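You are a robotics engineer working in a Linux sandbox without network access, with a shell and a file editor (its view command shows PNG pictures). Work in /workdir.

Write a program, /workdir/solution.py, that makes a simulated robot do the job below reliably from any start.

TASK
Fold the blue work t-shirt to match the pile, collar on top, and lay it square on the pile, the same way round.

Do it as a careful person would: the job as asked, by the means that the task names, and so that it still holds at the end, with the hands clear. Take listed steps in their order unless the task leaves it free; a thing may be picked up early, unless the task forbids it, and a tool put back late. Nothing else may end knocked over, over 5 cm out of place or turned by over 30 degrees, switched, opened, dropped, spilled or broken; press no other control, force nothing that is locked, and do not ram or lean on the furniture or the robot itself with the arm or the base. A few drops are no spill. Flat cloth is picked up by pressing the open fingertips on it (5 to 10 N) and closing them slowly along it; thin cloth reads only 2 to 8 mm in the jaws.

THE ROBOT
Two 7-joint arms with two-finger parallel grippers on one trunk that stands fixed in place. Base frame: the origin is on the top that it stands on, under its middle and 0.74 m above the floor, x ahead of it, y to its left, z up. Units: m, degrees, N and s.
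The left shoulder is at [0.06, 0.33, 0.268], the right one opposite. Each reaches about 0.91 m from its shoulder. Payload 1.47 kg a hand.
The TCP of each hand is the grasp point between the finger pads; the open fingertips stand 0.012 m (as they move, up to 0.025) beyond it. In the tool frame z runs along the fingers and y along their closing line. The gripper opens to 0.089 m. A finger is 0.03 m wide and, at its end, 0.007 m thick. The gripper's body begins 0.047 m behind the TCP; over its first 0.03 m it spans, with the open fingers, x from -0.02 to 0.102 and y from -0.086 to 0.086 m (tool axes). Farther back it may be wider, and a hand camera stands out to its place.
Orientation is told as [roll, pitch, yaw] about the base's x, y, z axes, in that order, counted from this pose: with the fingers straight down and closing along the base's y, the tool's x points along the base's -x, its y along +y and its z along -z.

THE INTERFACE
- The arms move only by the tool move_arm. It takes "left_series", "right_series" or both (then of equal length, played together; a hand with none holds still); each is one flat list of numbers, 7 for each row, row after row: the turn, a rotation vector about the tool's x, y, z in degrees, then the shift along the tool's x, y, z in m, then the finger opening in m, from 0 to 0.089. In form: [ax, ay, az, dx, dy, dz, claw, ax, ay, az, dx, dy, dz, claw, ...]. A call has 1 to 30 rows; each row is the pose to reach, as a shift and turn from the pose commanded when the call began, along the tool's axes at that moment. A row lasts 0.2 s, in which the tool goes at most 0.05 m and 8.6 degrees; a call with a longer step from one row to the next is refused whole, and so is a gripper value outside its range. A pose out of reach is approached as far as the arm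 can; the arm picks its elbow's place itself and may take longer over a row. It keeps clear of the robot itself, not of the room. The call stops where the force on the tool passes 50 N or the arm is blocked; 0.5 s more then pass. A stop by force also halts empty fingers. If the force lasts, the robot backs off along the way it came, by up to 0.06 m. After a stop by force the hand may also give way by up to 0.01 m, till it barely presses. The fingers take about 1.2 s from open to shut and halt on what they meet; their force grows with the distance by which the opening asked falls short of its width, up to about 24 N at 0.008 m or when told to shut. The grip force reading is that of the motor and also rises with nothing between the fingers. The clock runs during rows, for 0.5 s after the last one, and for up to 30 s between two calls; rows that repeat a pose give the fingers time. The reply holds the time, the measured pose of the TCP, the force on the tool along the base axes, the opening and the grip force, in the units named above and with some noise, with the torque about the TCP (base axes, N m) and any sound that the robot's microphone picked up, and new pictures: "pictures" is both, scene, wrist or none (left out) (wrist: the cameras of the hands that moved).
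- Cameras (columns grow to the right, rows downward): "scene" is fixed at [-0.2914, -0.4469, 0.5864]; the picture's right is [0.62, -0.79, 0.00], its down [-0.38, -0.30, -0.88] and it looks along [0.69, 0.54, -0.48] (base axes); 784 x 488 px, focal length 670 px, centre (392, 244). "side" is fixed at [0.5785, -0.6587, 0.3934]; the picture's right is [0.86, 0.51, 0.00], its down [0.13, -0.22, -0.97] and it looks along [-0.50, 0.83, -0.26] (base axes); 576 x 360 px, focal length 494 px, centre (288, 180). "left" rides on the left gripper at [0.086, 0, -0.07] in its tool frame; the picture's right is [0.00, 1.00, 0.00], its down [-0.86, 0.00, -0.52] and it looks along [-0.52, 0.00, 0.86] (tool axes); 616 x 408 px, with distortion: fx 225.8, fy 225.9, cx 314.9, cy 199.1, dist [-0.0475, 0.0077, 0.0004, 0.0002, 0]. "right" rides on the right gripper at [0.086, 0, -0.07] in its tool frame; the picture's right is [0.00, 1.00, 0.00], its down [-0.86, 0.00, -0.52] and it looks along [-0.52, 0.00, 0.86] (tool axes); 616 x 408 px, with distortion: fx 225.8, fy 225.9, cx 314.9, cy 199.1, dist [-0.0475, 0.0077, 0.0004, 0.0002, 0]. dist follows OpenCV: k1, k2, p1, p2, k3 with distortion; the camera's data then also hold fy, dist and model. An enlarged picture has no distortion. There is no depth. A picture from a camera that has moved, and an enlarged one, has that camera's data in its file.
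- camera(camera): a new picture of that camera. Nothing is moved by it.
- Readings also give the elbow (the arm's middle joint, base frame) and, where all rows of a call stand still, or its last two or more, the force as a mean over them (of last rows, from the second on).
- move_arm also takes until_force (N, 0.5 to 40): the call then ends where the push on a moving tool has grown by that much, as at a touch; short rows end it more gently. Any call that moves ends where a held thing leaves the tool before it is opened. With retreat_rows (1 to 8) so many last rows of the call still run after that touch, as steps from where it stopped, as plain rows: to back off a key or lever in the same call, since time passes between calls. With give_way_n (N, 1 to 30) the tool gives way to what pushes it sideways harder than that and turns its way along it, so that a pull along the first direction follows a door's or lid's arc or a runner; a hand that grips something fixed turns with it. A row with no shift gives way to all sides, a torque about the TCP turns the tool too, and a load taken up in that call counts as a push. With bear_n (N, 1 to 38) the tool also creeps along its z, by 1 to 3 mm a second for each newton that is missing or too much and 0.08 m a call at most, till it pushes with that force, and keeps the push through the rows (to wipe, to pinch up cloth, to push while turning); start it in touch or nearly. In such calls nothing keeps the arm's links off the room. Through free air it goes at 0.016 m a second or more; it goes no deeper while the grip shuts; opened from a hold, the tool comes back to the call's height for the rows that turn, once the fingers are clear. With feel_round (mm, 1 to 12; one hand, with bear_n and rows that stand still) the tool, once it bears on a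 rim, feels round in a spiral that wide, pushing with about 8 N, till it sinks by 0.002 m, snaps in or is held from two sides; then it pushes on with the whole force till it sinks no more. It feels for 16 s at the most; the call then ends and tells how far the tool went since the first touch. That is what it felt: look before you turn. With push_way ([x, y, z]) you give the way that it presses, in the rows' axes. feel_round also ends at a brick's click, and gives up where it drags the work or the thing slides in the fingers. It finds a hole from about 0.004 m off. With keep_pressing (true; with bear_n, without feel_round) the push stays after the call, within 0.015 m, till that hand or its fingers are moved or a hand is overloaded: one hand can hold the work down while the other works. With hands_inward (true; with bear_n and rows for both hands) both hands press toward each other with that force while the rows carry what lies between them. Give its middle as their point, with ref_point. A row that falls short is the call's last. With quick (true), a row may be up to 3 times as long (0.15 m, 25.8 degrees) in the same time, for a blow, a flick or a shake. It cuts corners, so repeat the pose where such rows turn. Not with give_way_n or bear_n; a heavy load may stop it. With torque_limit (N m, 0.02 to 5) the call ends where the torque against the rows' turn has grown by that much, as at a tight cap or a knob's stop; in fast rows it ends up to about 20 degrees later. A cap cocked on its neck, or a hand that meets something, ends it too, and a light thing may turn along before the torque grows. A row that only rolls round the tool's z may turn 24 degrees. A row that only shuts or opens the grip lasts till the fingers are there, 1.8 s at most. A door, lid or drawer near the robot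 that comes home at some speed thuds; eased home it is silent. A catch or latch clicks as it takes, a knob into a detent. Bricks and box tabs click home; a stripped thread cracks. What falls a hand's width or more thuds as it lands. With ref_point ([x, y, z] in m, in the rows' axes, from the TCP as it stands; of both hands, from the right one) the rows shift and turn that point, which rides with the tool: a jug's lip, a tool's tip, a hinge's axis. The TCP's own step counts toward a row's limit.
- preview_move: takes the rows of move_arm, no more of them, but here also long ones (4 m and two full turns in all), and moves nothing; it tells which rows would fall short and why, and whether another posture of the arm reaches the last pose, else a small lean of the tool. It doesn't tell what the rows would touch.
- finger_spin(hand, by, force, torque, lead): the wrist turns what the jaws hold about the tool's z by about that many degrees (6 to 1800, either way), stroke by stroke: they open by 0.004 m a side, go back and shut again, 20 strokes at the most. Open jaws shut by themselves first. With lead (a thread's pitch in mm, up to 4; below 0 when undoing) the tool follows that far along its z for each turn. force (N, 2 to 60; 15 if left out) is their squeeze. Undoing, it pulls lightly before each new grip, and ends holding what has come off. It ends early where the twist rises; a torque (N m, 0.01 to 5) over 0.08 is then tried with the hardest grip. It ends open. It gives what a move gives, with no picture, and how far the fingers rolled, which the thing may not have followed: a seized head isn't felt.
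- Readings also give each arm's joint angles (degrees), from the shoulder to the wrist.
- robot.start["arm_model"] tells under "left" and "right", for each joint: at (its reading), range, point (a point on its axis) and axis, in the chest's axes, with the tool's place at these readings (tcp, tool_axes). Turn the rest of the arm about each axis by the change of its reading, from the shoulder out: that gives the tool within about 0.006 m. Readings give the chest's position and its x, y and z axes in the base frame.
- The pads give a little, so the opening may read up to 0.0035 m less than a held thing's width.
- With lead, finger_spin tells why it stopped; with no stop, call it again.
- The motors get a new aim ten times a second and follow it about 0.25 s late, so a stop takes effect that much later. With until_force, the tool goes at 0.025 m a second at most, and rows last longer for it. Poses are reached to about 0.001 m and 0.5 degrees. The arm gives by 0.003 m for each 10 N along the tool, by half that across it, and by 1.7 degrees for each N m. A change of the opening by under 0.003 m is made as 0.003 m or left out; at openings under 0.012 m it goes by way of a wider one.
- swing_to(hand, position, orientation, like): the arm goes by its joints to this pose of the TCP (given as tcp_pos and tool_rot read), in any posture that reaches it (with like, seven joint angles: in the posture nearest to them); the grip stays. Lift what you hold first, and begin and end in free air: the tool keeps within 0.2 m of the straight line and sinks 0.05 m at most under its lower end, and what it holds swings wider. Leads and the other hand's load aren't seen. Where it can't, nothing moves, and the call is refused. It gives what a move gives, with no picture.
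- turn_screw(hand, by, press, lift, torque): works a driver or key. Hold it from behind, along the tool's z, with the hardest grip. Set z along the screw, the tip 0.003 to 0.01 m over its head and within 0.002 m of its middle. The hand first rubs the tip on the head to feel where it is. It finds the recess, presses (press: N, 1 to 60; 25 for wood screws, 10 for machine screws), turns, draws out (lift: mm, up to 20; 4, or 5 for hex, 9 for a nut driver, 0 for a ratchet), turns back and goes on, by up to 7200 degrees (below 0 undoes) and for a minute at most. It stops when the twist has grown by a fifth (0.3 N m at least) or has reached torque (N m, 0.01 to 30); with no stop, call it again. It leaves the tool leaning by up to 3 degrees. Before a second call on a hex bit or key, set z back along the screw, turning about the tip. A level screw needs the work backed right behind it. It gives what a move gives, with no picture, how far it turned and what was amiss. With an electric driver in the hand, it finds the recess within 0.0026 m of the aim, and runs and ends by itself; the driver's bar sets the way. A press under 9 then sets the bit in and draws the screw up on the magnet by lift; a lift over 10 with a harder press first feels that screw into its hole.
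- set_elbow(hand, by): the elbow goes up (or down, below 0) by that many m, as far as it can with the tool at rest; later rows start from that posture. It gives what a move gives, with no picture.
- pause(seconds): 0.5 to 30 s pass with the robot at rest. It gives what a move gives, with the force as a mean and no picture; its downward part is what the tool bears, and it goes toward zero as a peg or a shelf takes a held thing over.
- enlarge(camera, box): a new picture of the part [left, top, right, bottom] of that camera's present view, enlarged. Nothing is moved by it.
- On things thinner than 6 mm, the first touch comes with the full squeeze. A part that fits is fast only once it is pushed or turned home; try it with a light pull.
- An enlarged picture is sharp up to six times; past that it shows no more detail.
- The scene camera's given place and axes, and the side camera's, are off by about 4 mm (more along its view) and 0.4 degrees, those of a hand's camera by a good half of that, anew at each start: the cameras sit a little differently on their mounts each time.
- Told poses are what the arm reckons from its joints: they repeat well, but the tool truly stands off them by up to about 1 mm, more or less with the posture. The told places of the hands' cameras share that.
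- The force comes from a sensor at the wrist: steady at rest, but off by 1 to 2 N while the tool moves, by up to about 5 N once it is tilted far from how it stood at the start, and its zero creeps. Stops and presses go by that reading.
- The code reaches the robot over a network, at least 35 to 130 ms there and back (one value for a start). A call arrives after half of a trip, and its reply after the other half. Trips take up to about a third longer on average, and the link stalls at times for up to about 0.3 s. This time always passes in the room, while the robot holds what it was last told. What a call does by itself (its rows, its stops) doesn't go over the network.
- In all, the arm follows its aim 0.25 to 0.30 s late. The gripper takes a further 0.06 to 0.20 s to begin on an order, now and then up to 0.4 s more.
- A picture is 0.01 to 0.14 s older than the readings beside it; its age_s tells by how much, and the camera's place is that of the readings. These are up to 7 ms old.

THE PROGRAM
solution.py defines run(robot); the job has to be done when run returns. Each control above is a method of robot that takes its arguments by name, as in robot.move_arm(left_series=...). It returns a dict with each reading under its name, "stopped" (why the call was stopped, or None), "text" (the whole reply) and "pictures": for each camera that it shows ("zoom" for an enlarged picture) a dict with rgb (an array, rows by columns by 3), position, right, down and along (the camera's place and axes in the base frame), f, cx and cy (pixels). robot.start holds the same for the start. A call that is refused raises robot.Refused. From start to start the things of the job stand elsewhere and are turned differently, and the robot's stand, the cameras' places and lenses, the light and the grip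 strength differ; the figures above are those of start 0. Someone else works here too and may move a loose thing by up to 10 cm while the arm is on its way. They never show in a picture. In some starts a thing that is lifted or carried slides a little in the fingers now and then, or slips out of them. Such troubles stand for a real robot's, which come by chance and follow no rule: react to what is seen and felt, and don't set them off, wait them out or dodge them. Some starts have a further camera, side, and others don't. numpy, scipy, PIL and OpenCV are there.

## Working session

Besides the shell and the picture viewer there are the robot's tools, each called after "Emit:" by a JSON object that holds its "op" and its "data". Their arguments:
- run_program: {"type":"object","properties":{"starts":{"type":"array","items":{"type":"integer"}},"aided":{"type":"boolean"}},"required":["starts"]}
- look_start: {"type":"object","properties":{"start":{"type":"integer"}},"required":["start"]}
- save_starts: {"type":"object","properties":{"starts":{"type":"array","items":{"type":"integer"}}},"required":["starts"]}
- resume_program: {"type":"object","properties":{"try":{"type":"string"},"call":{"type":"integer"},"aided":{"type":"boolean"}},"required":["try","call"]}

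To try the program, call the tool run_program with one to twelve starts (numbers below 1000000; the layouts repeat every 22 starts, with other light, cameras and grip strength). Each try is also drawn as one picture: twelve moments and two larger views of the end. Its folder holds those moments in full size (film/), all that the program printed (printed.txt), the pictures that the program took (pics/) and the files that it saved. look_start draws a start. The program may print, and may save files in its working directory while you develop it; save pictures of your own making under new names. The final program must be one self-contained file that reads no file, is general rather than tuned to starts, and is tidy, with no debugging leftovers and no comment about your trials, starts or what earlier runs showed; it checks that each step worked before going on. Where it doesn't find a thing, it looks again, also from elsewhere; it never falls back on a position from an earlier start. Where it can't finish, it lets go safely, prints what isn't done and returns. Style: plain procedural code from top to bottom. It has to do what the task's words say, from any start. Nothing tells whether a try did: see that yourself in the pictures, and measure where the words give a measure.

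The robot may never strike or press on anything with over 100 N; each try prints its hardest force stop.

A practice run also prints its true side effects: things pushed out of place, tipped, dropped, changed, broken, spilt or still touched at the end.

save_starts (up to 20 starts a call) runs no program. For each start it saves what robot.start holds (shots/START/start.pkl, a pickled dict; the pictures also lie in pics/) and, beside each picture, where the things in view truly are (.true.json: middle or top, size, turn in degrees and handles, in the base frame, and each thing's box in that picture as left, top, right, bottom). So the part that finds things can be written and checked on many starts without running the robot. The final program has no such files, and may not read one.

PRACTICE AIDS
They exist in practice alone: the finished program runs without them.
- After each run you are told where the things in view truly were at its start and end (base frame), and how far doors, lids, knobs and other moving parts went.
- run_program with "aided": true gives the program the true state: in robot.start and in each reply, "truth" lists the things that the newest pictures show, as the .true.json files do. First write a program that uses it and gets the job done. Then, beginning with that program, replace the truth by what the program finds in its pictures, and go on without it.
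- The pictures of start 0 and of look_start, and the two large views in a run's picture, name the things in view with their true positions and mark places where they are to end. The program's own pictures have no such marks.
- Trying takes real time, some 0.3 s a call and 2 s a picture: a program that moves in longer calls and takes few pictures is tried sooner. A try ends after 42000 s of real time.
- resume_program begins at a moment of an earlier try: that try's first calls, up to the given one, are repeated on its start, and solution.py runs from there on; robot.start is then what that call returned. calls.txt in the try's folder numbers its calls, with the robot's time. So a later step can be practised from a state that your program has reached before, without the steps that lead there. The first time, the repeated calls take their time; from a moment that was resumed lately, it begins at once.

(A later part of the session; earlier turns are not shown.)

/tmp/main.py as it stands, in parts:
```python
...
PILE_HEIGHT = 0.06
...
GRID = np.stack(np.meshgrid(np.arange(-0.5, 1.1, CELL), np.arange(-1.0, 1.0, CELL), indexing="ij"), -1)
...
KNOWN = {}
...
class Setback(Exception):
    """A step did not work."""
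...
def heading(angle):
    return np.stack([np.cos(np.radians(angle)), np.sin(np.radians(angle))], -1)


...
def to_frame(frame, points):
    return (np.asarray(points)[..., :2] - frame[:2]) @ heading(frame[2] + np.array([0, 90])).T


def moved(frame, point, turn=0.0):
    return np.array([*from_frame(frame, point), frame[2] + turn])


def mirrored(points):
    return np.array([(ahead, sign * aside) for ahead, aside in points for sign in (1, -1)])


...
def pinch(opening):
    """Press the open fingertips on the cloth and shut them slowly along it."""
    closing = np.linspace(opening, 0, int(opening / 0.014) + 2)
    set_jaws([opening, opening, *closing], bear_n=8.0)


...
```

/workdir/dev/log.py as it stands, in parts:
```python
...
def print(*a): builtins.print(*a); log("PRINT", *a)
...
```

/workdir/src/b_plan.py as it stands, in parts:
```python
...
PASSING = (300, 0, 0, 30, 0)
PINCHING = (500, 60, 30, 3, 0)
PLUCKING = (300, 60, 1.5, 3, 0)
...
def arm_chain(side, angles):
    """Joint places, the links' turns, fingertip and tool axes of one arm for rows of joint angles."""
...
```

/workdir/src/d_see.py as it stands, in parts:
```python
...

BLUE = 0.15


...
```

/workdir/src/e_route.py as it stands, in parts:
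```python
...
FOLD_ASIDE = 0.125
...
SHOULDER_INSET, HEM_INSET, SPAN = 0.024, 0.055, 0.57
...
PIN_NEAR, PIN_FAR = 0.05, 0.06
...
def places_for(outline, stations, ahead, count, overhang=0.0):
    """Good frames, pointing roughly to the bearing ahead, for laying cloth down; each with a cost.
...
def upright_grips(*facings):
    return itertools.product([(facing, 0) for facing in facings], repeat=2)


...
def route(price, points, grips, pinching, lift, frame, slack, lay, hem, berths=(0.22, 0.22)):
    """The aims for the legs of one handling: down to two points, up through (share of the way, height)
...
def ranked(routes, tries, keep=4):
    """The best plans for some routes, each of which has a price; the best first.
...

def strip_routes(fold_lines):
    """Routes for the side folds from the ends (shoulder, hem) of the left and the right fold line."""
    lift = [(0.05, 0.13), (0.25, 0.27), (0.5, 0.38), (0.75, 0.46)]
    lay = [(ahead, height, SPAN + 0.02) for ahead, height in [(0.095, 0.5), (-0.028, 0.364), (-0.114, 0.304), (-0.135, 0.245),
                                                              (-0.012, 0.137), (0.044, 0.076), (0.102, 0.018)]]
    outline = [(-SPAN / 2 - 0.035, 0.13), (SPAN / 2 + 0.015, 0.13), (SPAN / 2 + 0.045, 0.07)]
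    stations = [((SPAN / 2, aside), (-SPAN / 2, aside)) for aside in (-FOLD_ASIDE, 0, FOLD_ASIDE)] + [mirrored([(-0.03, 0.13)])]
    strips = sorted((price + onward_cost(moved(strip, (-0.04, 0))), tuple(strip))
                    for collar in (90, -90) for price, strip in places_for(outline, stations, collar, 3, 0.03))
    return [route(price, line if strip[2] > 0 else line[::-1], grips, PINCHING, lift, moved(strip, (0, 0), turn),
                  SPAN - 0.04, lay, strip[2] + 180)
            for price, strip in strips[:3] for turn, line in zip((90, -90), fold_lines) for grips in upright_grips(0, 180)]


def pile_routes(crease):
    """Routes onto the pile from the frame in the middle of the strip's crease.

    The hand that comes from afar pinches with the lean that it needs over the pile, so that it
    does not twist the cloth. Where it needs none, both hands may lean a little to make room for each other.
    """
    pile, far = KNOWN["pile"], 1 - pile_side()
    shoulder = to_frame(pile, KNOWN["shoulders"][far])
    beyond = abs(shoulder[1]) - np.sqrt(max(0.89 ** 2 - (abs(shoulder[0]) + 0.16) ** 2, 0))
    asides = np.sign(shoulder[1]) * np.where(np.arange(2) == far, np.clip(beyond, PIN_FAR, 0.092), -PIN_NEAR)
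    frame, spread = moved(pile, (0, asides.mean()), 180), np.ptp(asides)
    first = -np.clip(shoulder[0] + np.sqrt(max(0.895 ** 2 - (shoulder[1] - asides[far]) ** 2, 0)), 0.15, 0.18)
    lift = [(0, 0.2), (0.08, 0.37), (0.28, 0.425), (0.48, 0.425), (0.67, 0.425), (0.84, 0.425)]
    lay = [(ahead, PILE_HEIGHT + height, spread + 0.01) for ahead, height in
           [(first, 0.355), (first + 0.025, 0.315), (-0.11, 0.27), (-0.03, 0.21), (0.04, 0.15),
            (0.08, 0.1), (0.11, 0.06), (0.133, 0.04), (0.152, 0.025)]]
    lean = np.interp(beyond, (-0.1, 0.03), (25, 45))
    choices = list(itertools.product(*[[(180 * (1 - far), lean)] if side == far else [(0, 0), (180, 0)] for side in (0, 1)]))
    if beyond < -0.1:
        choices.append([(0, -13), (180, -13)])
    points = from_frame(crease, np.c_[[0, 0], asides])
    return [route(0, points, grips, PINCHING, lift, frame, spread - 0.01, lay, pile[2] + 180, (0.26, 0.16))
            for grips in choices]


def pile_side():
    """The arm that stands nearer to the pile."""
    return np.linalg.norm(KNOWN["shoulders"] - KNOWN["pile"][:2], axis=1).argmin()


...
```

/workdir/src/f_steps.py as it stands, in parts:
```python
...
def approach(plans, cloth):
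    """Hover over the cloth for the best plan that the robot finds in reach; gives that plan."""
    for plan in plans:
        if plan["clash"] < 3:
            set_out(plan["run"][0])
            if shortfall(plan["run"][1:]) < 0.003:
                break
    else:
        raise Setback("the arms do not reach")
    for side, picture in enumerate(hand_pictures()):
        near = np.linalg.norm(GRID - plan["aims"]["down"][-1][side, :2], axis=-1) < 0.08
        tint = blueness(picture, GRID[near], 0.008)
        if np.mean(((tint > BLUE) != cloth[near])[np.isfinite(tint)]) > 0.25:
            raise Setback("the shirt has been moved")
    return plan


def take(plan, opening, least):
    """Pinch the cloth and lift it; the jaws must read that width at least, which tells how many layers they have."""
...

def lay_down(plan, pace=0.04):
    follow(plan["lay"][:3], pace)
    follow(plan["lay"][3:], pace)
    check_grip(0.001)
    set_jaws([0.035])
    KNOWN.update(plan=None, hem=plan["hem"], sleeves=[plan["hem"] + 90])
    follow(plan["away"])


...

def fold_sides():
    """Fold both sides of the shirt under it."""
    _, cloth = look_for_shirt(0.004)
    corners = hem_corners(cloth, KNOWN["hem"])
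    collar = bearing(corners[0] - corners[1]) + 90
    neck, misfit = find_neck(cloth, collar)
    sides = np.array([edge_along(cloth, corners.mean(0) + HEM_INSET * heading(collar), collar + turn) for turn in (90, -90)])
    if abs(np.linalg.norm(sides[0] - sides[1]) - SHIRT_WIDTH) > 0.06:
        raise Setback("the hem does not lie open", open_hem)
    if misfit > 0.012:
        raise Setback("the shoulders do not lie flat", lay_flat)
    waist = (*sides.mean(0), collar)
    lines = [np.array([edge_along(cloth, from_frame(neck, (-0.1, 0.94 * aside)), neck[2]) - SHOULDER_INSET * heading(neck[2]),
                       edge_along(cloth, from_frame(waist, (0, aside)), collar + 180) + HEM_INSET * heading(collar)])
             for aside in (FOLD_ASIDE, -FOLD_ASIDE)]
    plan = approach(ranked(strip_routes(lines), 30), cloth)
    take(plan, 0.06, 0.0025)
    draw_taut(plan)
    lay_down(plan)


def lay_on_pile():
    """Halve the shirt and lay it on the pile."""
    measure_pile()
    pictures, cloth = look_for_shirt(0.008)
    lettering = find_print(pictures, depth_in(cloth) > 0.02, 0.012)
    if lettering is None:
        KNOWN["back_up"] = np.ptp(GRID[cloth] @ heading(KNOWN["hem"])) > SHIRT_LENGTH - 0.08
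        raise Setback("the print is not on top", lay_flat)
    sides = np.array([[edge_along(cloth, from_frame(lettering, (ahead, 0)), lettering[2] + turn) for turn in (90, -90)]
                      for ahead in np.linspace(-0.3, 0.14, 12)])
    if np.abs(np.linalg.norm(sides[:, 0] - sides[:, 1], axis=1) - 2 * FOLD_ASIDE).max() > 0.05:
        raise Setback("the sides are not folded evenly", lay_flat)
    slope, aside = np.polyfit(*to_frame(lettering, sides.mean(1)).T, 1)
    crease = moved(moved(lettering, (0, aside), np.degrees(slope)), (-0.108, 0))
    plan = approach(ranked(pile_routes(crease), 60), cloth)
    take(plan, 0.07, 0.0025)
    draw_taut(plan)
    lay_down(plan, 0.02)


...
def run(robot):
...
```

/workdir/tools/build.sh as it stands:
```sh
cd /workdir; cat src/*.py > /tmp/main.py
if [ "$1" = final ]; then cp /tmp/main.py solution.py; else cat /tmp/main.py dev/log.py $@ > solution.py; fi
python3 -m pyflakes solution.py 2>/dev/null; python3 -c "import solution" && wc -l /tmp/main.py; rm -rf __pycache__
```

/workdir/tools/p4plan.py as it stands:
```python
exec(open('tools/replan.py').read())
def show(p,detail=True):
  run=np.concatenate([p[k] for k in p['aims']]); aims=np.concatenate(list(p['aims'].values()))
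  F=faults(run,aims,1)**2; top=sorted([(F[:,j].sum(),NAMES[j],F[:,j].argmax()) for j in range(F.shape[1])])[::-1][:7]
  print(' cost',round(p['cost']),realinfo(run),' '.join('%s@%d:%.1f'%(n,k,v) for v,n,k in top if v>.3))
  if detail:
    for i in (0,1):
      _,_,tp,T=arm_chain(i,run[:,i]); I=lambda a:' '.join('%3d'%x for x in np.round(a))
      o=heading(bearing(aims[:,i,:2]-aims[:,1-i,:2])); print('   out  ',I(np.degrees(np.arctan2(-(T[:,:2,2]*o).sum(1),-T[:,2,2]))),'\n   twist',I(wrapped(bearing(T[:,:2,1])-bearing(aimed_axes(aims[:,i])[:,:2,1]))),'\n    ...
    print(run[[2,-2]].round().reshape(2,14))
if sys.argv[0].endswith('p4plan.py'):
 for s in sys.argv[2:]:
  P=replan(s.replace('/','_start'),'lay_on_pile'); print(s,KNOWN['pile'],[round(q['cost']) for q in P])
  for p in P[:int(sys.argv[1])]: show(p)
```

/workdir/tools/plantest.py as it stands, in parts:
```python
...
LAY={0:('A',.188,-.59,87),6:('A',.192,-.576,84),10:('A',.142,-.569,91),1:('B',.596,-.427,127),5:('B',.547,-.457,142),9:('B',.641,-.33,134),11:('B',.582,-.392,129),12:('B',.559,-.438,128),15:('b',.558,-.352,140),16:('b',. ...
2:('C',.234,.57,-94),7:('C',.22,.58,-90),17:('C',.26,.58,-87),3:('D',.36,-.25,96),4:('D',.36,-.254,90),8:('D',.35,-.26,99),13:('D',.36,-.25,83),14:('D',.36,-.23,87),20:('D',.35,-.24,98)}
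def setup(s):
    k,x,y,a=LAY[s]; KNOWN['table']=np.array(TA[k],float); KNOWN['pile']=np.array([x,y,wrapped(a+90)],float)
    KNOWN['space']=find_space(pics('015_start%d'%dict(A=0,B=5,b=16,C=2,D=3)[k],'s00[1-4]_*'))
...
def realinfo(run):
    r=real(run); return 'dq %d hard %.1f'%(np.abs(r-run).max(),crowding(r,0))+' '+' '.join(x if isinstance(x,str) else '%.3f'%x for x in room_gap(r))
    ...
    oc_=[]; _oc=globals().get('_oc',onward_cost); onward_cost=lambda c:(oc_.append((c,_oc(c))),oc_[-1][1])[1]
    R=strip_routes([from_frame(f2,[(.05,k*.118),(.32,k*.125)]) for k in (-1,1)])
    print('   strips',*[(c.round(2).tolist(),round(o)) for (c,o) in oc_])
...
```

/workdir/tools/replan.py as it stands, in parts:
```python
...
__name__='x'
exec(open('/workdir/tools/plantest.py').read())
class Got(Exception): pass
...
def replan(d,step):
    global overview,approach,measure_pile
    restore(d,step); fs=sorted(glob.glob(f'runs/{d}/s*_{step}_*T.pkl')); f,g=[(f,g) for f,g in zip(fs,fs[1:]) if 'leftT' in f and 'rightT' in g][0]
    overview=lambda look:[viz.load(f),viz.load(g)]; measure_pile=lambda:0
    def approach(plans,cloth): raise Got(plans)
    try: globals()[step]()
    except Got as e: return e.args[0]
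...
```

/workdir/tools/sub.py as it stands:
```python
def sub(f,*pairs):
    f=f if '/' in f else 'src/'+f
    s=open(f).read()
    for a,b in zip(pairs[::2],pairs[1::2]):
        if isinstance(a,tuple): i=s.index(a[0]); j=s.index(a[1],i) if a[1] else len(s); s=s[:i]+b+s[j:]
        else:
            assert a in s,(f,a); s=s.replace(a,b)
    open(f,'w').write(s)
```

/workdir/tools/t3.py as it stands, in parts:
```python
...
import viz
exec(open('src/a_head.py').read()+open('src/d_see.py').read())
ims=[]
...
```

View /workdir/view/c.jpg

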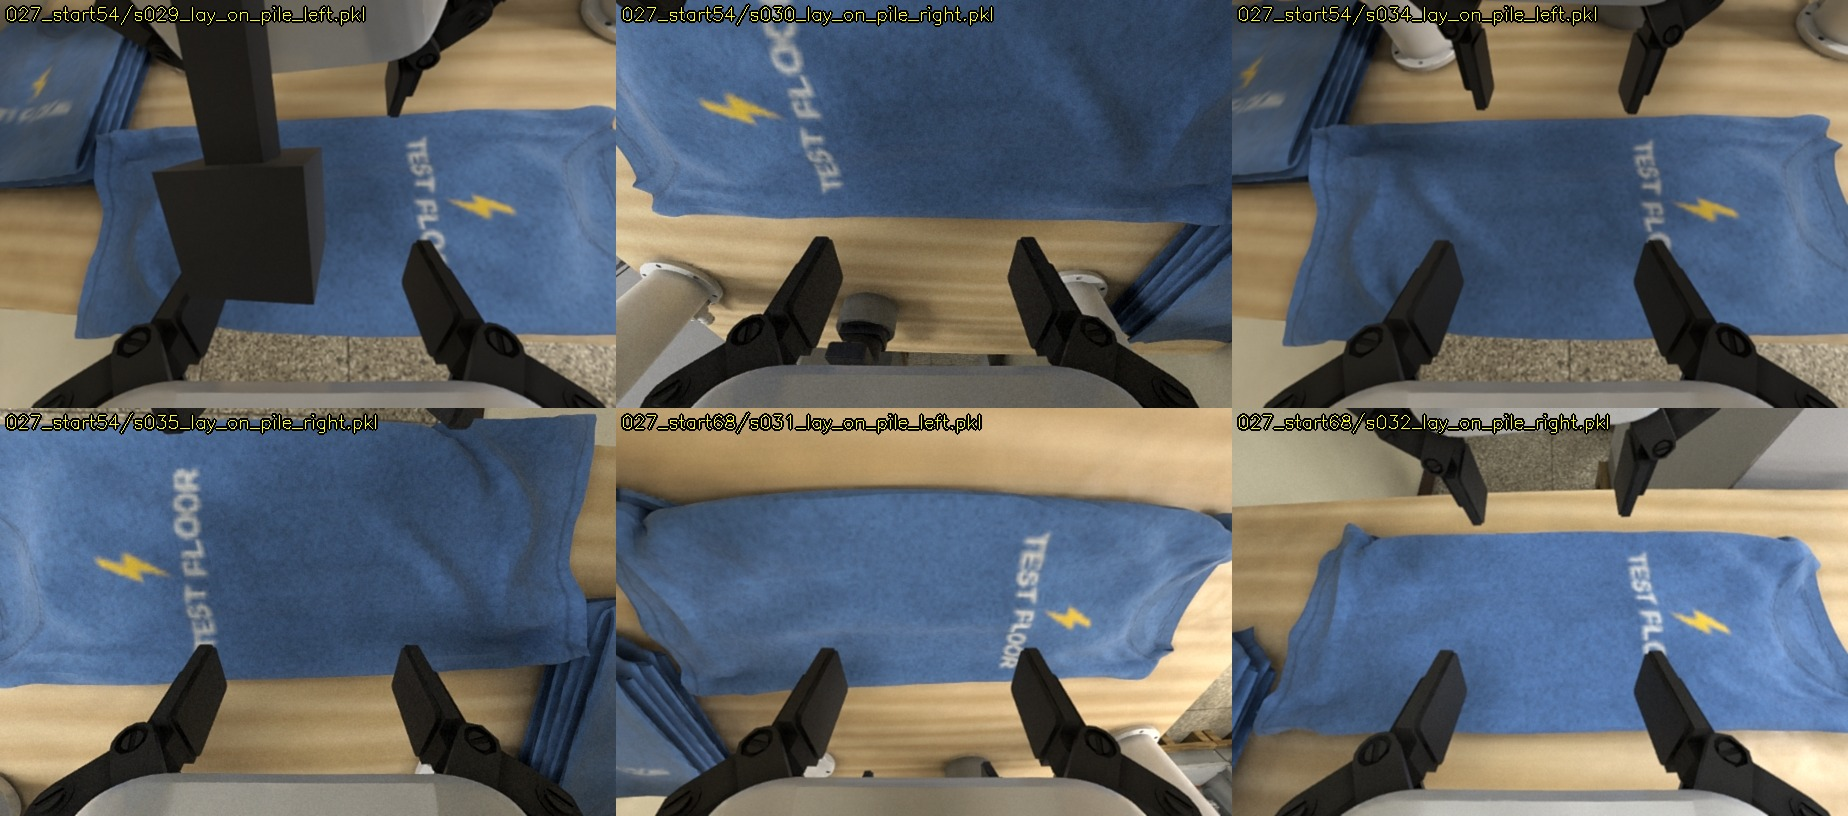

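```bash
cd /workdir && python3 - <<'E'
import sys; sys.path.insert(0,'tools')
from sub import sub
sub('f_steps.py',
'''        if np.mean(((tint > BLUE) != cloth[near])[np.isfinite(tint)]) > 0.25:
''','''        if np.where(cloth[near], tint < WOOD, tint > BLUE).sum() > 0.25 * np.isfinite(tint).sum():
''',
'''    plan = approach(ranked(strip_routes(lines), 30), cloth)
''','''    ahead, aside = to_frame(neck, GRID[cloth]).T
    shoulders = aside[ahead > -0.14].max(), -aside[ahead > -0.14].min()
    plan = approach(ranked(strip_routes(lines, shoulders), 30), cloth)
''',
'''def lay_down(plan''','''def allow_for_roll(plan):
    """Fingers that point the way they go wind some cloth round their tips, so they must go less far."""
    aims, way = np.array(plan["aims"]["lay"]), heading(plan["hem"])
    for side in (0, 1):
        fingers = arm_chain(side, plan["lay"][:, side])[3][:, :2, 2]
        aims[:, side, :2] -= 0.03 * np.outer(np.maximum(fingers @ way, 0), way)
    plan["aims"]["lay"] = aims


def lay_down(plan''',
'''    take(plan, 0.07, 0.0025)
''','''    take(plan, 0.07, 0.0025)
    allow_for_roll(plan)
''')
sub('d_see.py','BLUE = 0.15\n','# The shirts are bluer than the first of these tints, the table is less blue than the second.\nBLUE, WOOD = 0.15, -0.07\n')
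sub('b_plan.py','PINCHING = (500, 60, 30, 3, 0)','PINCHING = (500, 60, 30, 4, 0)')
sub('e_route.py',
('def strip_routes(','    lift = [(0.05, 0.13)'),
'''def strip_routes(fold_lines, shoulders):
    """Routes for the side folds from the ends (shoulder, hem) of the left and the right fold line.

    A shoulder that is not as wide as it should be may have its sleeve on it, and is better not pinched.
    """
''',
('''    return [route(price, line if strip''','def pile_routes'),
'''    return [route(price + 2000 * max(0.25 - width, 0), line if strip[2] > 0 else line[::-1], grips, PINCHING, lift,
                  moved(strip, (0, 0), turn), SPAN - 0.04, lay, strip[2] + 180)
            for price, strip in strips[:3] for turn, line, width in zip((90, -90), fold_lines, shoulders)
            for grips in upright_grips(0, 180)]


''',
('''    asides = np.sign(shoulder[1])''','''    lean = np.interp(beyond'''),
'''    asides = np.sign(shoulder[1]) * np.where(np.arange(2) == far, np.clip(beyond, PIN_FAR, 0.1), -PIN_NEAR)
    shift = np.sign(shoulder[1]) * np.clip(beyond - 0.1, 0, 0.006)
    frame, spread = moved(pile, (0, asides.mean() + shift), 180), np.ptp(asides)
    touch = -np.clip(shoulder[0] + np.sqrt(max(0.9 ** 2 - (shoulder[1] - asides[far] - shift) ** 2, 0)), 0.15, 0.168)
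    lift = [(0, 0.2), (0.08, 0.37), (0.28, 0.425), (0.48, 0.425), (0.67, 0.425), (0.84, 0.425)]
    lay = [(ahead, PILE_HEIGHT + height, spread + 0.01) for ahead, height in
           [(touch + 0.006, 0.355), (touch, 0.33), (touch + 0.058, 0.27), (-0.03, 0.21), (0.04, 0.15),
            (0.08, 0.1), (0.11, 0.06), (0.133, 0.04), (0.152, 0.025)]]
''')
sub('tools/plantest.py',"for k in (-1,1)])","for k in (-1,1)],(.26,.26))")
sub('tools/p4plan.py',"    print(run[[2,-2]]","      print('   z.way',I(100*T[:,:2,2]@heading(p['hem'])))\n    print(run[[2,-2]]")
E
cat > /tmp/p3.py <<'E'
exec(open('tools/replan.py').read())
for s in sys.argv[1:]:
  P=replan(s.replace('/','_start'),'fold_sides'); print(s)
  for p in P: print('  ',round(p['cost']),round(p['price']),p['frame'],p['aims']['hover'][0][:,:2].ravel(),realinfo(p['run']))
E
(python3 tools/p4plan.py 1 027/68 025/61 027/54 > /tmp/a.txt & (python3 tools/p4plan.py 1 027/49; python3 /tmp/p3.py 027/59 027/49) > /tmp/b.txt; wait); cat /tmp/a.txt /tmp/b.txt
```

```text
027/68 [ 0.222  0.573 -5.646] [50, 73, 79, 102]
 cost 50 dq 2 hard 0.0 0.035 0.282 body 0.019 arms 0.018 Rlevel@18:11.4 Rtwist@18:7.3 Rtwist@18:5.6 Llevel@18:3.1 Rlean@18:1.5 Rtip@18:1.4 Rreg@19:1.1
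   out    -1   1   4   0  -8  -7  -3  -1  -2  -4  -5  -3   7  18  22  20  19  18  18  24 
   twist   0   0   0   0   0   0   0   0   0   0   0   0   0   0   0  -2  -4  -5  -5 -11 
   roll    3   0   0   1   4   4   2   1   1   0   1   1  -1  -5 -10 -13 -15 -17 -18 -24 
   err     1   0   0   0   0   0   0   0   0   0   0   0   0   0   0   1   1   1   3  13
   z.way  -3   2   7   0 -16 -14  -5  -2  -3  -1  -1  -2   1   8  16  22  26  31  31  44
   out    52  45  42  52  58  55  51  50  57  77  71  68  54  44  38  38  42  47  49  49 
   twist  -1   0   0   0  -1  -2  -2  -1   0  -3  -1  -1   0   0   1   4  10  16  22  24 
   roll   -1   0   0   3   4   7   9   7   3   0   0   1   0  -1  -2 -19 -34 -39 -40 -40 
   err     1   0   0   1   1   1   1   0   0   1   0   0   0   0   0   1   2   3   5  21
   z.way -79 -71 -67 -78 -84 -76 -62 -43 -23  -5  -2  -2   0   1   4  31  52  62  66  68
[[ 41.  19.  -9. 128.   9.  37.  25.  33.  28.  38. 129. -88.  54. 138.]
 [  3. -13. -78. 140. -29.  68.  27.  62.  94.  83.  35. -34.  41. -18.]]
025/61 [0.249 0.574 4.251] [24, 27, 27, 46]
 cost 24 dq 1 hard 0.0 0.038 0.281 body 0.021 arms 0.021 Rlevel@18:4.1 Rlean@9:1.1 Rtwist@9:1.0 Llean@17:1.0 Llevel@18:0.9 Rtwist@18:0.9 Rreg@10:0.8
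   out    -3   0   2  -3 -12 -11  -6  -5  -5  -8  -9  -9  -1  10  21  23  23  24  23  24 
   twist   0   0   0   0   0   0   0   0   0   0   0   0   0   0   0  -1  -1  -1  -1  -6 
   roll    2   0   0  -1   3   4   2   2   2   1   1   2   0  -1  -5  -7  -8  -7  -9 -22 
   err     1   0   0   0   0   0   0   0   0   1   0   0   0   0   0   0   0   0   0   7
   z.way  -5   0   3  -6 -21 -20 -11  -7  -5  -2  -2  -3   0   2   9  12  13  12  15  38
   out    50  44  40  47  52  53  51  52  60  84  81  78  60  47  38  32  28  24  26  32 
   twist  -1   0   0   0   0   0  -1  -1   0  -8  -3  -4   0   0   1   1   2   2   2   0 
   roll   -2   0   0   0  -4  -1   4   5   3  -1   1   1   0  -1  -1  -5 -13 -20 -29 -29 
   err     1   0   0   1   1   0   0   0   0   1   0   0   0   0   0   0   0   1   3  17
   z.way -76 -70 -64 -73 -79 -74 -63 -47 -25 -13  -5  -6  -1   1   2   8  22  33  46  42
[[ 30.  18.  -1. 130.   2.  34.  27.  45.  26.  30. 126. -79.  52. 137.]
 [-11.  -7. -70. 140. -10.  68.  22.  63.  78.  55.  35. -21.  61. -11.]]
027/54 [   0.146   -0.571 -179.827] [38, 47, 57, 59]
 cost 38 dq 6 hard 0.0 0.029 0.155 body 0.041 arms 0.012 Rlevel@12:8.2 Ltwist@9:2.1 Rtwist@12:1.7 Rlean@12:1.4 Llevel@11:1.2 cross20@1:0.9 Rlean@9:0.8
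   out    31  49  50  55  49  53  66  68  71  74  70  60  48  43  45  47  48  48  48  51 
   twist   1   1   1   4   2   1   5  -2  -4  -9  -7  -6  -2  -1  -1  -1   0   0   0   0 
   roll   -9   0   0 -11 -16 -14 -17  -5   2   7   9  14   4   2   2   3   0   0  -1  -1 
   err     4   1   1   3   1   0   3   1   1   1   1   1   0   0   0   0   0   0   0   1
   z.way -51 -75 -76 -81 -70 -65 -50 -45 -31 -18 -17 -21  -7  -3  -3  -5  -1   0   1   0
   out     4  -6  -7  -2  10  19   7  -8   4  22  21  22  19  15  13  13  12  12  11   5 
   twist  -3   0   0   0   2   2  -1   0   1   3   3   1   0   1   0   0   0   0   0   0 
   roll  -14   0   0 -11 -15  -3   8  -6 -24 -18 -17 -27 -31 -22 -13  -6  -1   0   0   4 
   err     6   1   1   4   2   1   1   1   2   0   0   1   1   0   0   0   0   0   0   2
   z.way   6 -11 -12  -4  14  27  19 -16 -38 -31 -30 -43 -50 -37 -22 -11  -2  -1  -1   6
[[  30.   78.   24.   35.    9.  106. -135.   12.    2.   27.  153.    7.   32.   32.]
 [  72.   70.    2.   46.   32.   19.  -44.   46.  -86.  -78.  129.  -68.   98.  -93.]]
027/49 [   0.545   -0.459 -127.958] [37, 40, 40, 45]
 cost 37 dq 3 hard 0.0 0.093 0.213 body 0.012 arms 0.016 Llean@2:7.6 Llean@2:3.7 Lstand17@2:2.4 Ltwist@9:1.8 Rlean@2:1.8 Ltwist@9:1.7 Llean@2:1.5
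   out    19  15   9  16  18  19  23  38  57  87  85  81  67  57  52  49  47  47  46  51 
   twist  -1   0   0  -1  -1   0  -1  -2  -4 -12  -8  -9  -1   0   0   0   0   0   0   0 
   roll    2   0   0  -2   7  14  19  23  24   3   3   6   2   0  -1   0   0   0   0   1 
   err     2   0   1   1   1   1   1   2   2   4   1   1   0   0   0   0   0   0   0   1
   z.way  26  23  13  26  17   4  -8 -13 -16 -22 -14 -17  -2   0   1   1   0   0   1  -1
   out     7  11  16  14   7   4   2  -1  -8 -14 -17 -15 -16 -19 -10  -6  -3  -3  -3  -7 
   twist   0   0   0   0   0   0   0  -1   0  -1  -1  -1   0   0   0   0   0   0   0   0 
   roll    3   0   0  -1  -7  -6  -5  -3   7  12  12  12   2   0   0   0   0   0   0  -2 
   err     3   0   0   0   1   1   0   0   1   2   1   1   0   0   0   0   0   0   0   1
   z.way -13 -16 -24 -19  -3   3   5   5 -11 -20 -20 -21  -4   0   0   0   0   0   1   4
[[ 99.   7. -19. 144. -11.  32. 110.  16.  22.  36. 129.  -6.  47.  35.]
 [ 65.  48. -19.  88. -23.   0.  42.  -8.  34.   6.  91.  -6.  53.  38.]]
027/59
   100 88 [ 0.25  -0.178 -5.   ] [ 0.483 -0.002  0.315 -0.229] dq 2 hard 0.0 0.243 0.098 body 0.018 arms 0.124
   100 88 [ 0.25  -0.178 -5.   ] [ 0.483 -0.002  0.315 -0.229] dq 2 hard 0.0 0.243 0.098 body 0.018 arms 0.088
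   101 88 [ 0.25  -0.178 -5.   ] [ 0.483 -0.002  0.315 -0.229] dq 2 hard 0.0 0.262 0.100 body 0.018 arms 0.053
   101 88 [ 0.25  -0.178 -5.   ] [ 0.483 -0.002  0.315 -0.229] dq 1 hard 0.0 0.265 0.100 body 0.018 arms 0.049
027/49
   51 36 [  0.25   -0.052 195.   ] [ 0.281 -0.236  0.506 -0.024] dq 2 hard 0.0 0.317 0.148 body 0.024 arms 0.007
   53 35 [  0.34    0.026 215.   ] [ 0.281 -0.236  0.506 -0.024] dq 3 hard 0.0 0.314 0.241 body 0.046 arms 0.024
   54 35 [  0.34    0.026 215.   ] [ 0.281 -0.236  0.506 -0.024] dq 1 hard 0.0 0.305 0.237 body 0.046 arms 0.016
   63 31 [   0.382    0.062 -135.   ] [ 0.337  0.161  0.127 -0.058] dq 1 hard 0.0 0.382 0.218 body 0.012 arms 0.049
```

```bash
cd /workdir && python3 - <<'E'
import sys; sys.path.insert(0,'tools')
from sub import sub
sub('e_route.py',
('''    return [route(price + 2000''','def pile_routes'),
'''    return [dict(route(price + 2000 * max(0.25 - width, 0), line if strip[2] > 0 else line[::-1], grips, PINCHING, lift,
                       moved(strip, (0, 0), turn), SPAN - 0.04, lay, strip[2] + 180), shoulder=width)
            for price, strip in strips[:3] for turn, line, width in zip((90, -90), fold_lines, shoulders)
            for grips in upright_grips(0, 180)]


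''')
sub('f_steps.py',
'''    plan = approach(ranked(strip_routes(lines, shoulders), 30), cloth)
''','''    plans = ranked(strip_routes(lines, shoulders), 30)
    if plans[0]["shoulder"] < 0.235 and KNOWN["retries"] < 2:
        raise Setback("a sleeve lies on the shoulder", lay_flat)
    plan = approach(plans, cloth)
''')
E
cat > /tmp/onw.py <<'E'
import sys
src=open('/workdir/tools/plantest.py').read().split("if __name__")[0]; exec(src)
outline = [(-SPAN / 2 - 0.035, 0.13), (SPAN / 2 + 0.015, 0.13), (SPAN / 2 + 0.045, 0.07)]
stations = [((SPAN / 2, aside), (-SPAN / 2, aside)) for aside in (-FOLD_ASIDE, 0, FOLD_ASIDE)] + [mirrored([(-0.03, 0.13)])]
for s in map(int,sys.argv[1:]):
  setup(s); print(s,LAY[s])
  for collar in (90,-90):
    for price,strip in places_for(outline, stations, collar, 3, 0.03):
        routes = [dict(each, aims={leg: each["aims"][leg] for leg in ("hover", "down", "lift")}) for each in pile_routes(moved(strip,(-.04,0)))]
        p=ranked(routes,8,2)[0]; far=1-pile_side(); T=arm_chain(far,p['down'][-1:,far])[3][0]
        print('  ',strip,'price %.0f onward %.0f lean %.0f'%(price,p['cost'],np.degrees(np.arccos(-T[2,2]))),flush=True)
E
(python3 /tmp/onw.py 5 19 1 > /tmp/a.txt & python3 /tmp/onw.py 15 16 12 > /tmp/b.txt; wait); cat /tmp/a.txt /tmp/b.txt
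```

```text
5 ('B', 0.547, -0.457, 142)
   [  0.346   0.026 125.   ] price 14 onward 21 lean 45
   [  0.25   -0.052 105.   ] price 18 onward 18 lean 45
   [  0.262  -0.046 -70.   ] price 13 onward 30 lean 8
   [  0.382   0.068 -45.   ] price 16 onward 13 lean 45
19 ('B', 0.563, -0.407, 139)
   [  0.298   0.002 135.   ] price 20 onward 26 lean 52
   [  0.25   -0.028 115.   ] price 24 onward 26 lean 53
   [  0.256  -0.034 -70.   ] price 18 onward 20 lean 18
   [  0.28   -0.004 -50.   ] price 24 onward 10 lean 45
1 ('B', 0.596, -0.427, 127)
   [  0.316  -0.034 125.   ] price 8 onward 14 lean 56
   [  0.358   0.014 145.   ] price 14 onward 15 lean 42
   [  0.262  -0.052 105.   ] price 14 onward 13 lean 54
   [  0.304  -0.034 -55.   ] price 9 onward 6 lean 45
   [  0.268  -0.058 -75.   ] price 11 onward 11 lean 29
   [  0.364   0.014 -35.   ] price 13 onward 6 lean 47
15 ('b', 0.558, -0.352, 140)
   [ 0.262 -0.208 80.   ] price 38 onward 170 lean 38
   [  0.25   -0.178 -95.   ] price 32 onward 5 lean 41
   [  0.232  -0.022 -70.   ] price 39 onward 29 lean 3
16 ('b', 0.528, -0.394, 124)
   [  0.304   0.02  125.   ] price 25 onward 22 lean 53
   [  0.328   0.044 -50.   ] price 30 onward 5 lean 41
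   [  0.244  -0.01  -70.   ] price 36 onward 24 lean 6
12 ('B', 0.559, -0.438, 128)
   [  0.352   0.008 125.   ] price 10 onward 15 lean 53
   [  0.352   0.026 145.   ] price 17 onward 18 lean 46
   [  0.256  -0.046 105.   ] price 18 onward 16 lean 53
   [  0.298  -0.022 -55.   ] price 11 onward 7 lean 45
   [  0.262  -0.052 -75.   ] price 14 onward 16 lean 22
   [  0.358   0.026 -35.   ] price 16 onward 9 lean 47
```

```bash
cd /workdir
bash tools/build.sh
```

```text
1085 /tmp/main.py
```

Emit:
{"op": "run_program", "data": {"starts": [71,83,81,90,57,66], "aided": true}}

```text
start 71: the program ran to its end; ended at 328 s after 123 calls; force stops 0; side effects: none; picture: runs/028_start71/film.png
truly, at the start (base frame, m): blue work t-shirt middle [0.28, 0.023, 0.019], its own corners (two of the hem, then the upper outer ends) [[0.471, -0.121, 0.002], [0.089, 0.144, 0.002], [0.005, 0.136, 0.01], [0.536, -0.15, 0.01]], the middle of its top edge [0.206, -0.06, 0.002], 31% lying open
truly, at the end (base frame, m): blue work t-shirt middle [0.549, -0.437, 0.074], its own corners (two of the hem, then the upper outer ends) [[0.521, -0.582, 0.061], [0.377, -0.473, 0.083], [0.486, -0.529, 0.064], [0.505, -0.492, 0.073]], the middle of its top edge [0.442, -0.582, 0.061], 29% lying open

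start 83: the program ran to its end; ended at 330 s after 123 calls; force stops 0; side effects: none; picture: runs/028_start83/film.png
truly, at the start (base frame, m): blue work t-shirt middle [0.206, 0.053, 0.02], its own corners (two of the hem, then the upper outer ends) [[0.295, 0.269, 0.002], [0.121, -0.157, 0.001], [0.153, -0.241, 0.017], [0.324, 0.341, 0.012]], the middle of its top edge [0.229, 0.014, 0.047], 29% lying open
truly, at the end (base frame, m): blue work t-shirt middle [0.233, 0.556, 0.074], its own corners (two of the hem, then the upper outer ends) [[0.348, 0.658, 0.064], [0.379, 0.473, 0.074], [0.349, 0.543, 0.074], [0.29, 0.561, 0.07]], the middle of its top edge [0.413, 0.577, 0.061], 28% lying open

start 81: the program ran to its end; ended at 502 s after 168 calls; force stops 0; side effects: none; picture: runs/028_start81/film.png
truly, at the start (base frame, m): blue work t-shirt middle [0.209, 0.049, 0.02], its own corners (two of the hem, then the upper outer ends) [[0.403, -0.088, 0.002], [0.021, 0.173, 0.002], [-0.078, 0.17, 0.024], [0.463, -0.129, 0.013]], the middle of its top edge [0.186, 0.021, 0.041], 29% lying open; folded work t-shirt middle [0.558, -0.352, 0.049], turned 140.0 degrees; folded work t-shirt middle [0.553, -0.36, 0.029], turned 141.0 degrees; folded work t-shirt middle [0.551, -0.366, 0.009], turned 138.0 degrees
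truly, at the end (base frame, m): blue work t-shirt middle [0.274, -0.095, 0.021], its own corners (two of the hem, then the upper outer ends) [[0.46, -0.283, 0.071], [0.365, -0.003, 0.002], [0.06, 0.107, 0.015], [0.405, -0.308, 0.01]], the middle of its top edge [0.167, -0.051, 0.005], 29% lying open
Setback in fold_sides: a sleeve lies on the shoulder
Setback in fold_sides: a sleeve lies on the shoulder
Setback in fold_sides: the hem does not lie open
Setback in lay_flat: the hem's corners are not to be seen
Setback in open_hem: the shirt has been moved
Setback in open_hem: the shirt has been moved
Setback in open_hem: the shirt has been moved
Not done: Hang the shirt from its sleeves and lay it down with its hem open. Hang the shirt from its hem and lay it down flat. Fold both sides of the shirt under it. Halve the shirt and lay it on the pile. Check that the folded shirt lies square on the pile.

start 90: the program ran to its end; ended at 342 s after 125 calls; force stops 0; side effects: none; picture: runs/028_start90/film.png
truly, at the start (base frame, m): blue work t-shirt middle [0.234, -0.007, 0.019], its own corners (two of the hem, then the upper outer ends) [[0.213, 0.228, 0.002], [0.253, -0.237, 0.002], [0.309, -0.301, 0.017], [0.197, 0.288, 0.016]], the middle of its top edge [0.345, -0.014, 0.011], 30% lying open
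truly, at the end (base frame, m): blue work t-shirt middle [0.211, 0.57, 0.075], its own corners (two of the hem, then the upper outer ends) [[0.332, 0.612, 0.064], [0.327, 0.508, 0.064], [0.307, 0.631, 0.084], [0.29, 0.568, 0.072]], the middle of its top edge [0.39, 0.546, 0.067], 26% lying open

start 57: the program ran to its end; ended at 745 s after 269 calls; force stops 0; side effects: none; picture: runs/028_start57/film.png
truly, at the start (base frame, m): blue work t-shirt middle [0.313, 0.324, 0.018], its own corners (two of the hem, then the upper outer ends) [[0.339, 0.09, 0.002], [0.289, 0.549, 0.002], [0.209, 0.615, 0.016], [0.354, 0.012, 0.017]], the middle of its top edge [0.225, 0.324, 0.028], 31% lying open
truly, at the end (base frame, m): blue work t-shirt middle [0.414, 0.272, 0.023], its own corners (two of the hem, then the upper outer ends) [[0.446, 0.183, 0.002], [0.48, 0.339, 0.002], [0.426, 0.451, 0.001], [0.337, 0.081, 0.009]], the middle of its top edge [0.393, 0.25, 0.031], 25% lying open
Setback in lay_on_pile: the sides are not folded evenly
Setback in lay_flat: the hem's corners are not to be seen
Setback in open_hem: the right hand does not hold the cloth
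Setback in fold_sides: the hem does not lie open
Setback in fold_sides: a move was stopped: stopped in row 7 (right hand): the held thing left the tool; the commanded pose is now the measured one
Setback in fold_sides: the hem does not lie open
Setback in fold_sides: the hem does not lie open
Not done: Hang the shirt from its sleeves and lay it down with its hem open. Hang the shirt from its hem and lay it down flat. Fold both sides of the shirt under it. Halve the shirt and lay it on the pile. Check that the folded shirt lies square on the pile.

start 66: the program ran to its end; ended at 355 s after 123 calls; force stops 0; side effects: none; picture: runs/028_start66/film.png
truly, at the start (base frame, m): blue work t-shirt middle [0.246, -0.046, 0.019], its own corners (two of the hem, then the upper outer ends) [[0.33, -0.265, 0.002], [0.164, 0.165, 0.001], [0.09, 0.211, 0.021], [0.361, -0.33, 0.013]], the middle of its top edge [0.156, -0.067, 0.015], 30% lying open
truly, at the end (base frame, m): blue work t-shirt middle [0.199, -0.592, 0.075], its own corners (two of the hem, then the upper outer ends) [[0.05, -0.668, 0.069], [0.086, -0.529, 0.071], [0.089, -0.578, 0.077], [0.121, -0.633, 0.065]], the middle of its top edge [0.032, -0.599, 0.062], 27% lying open
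```

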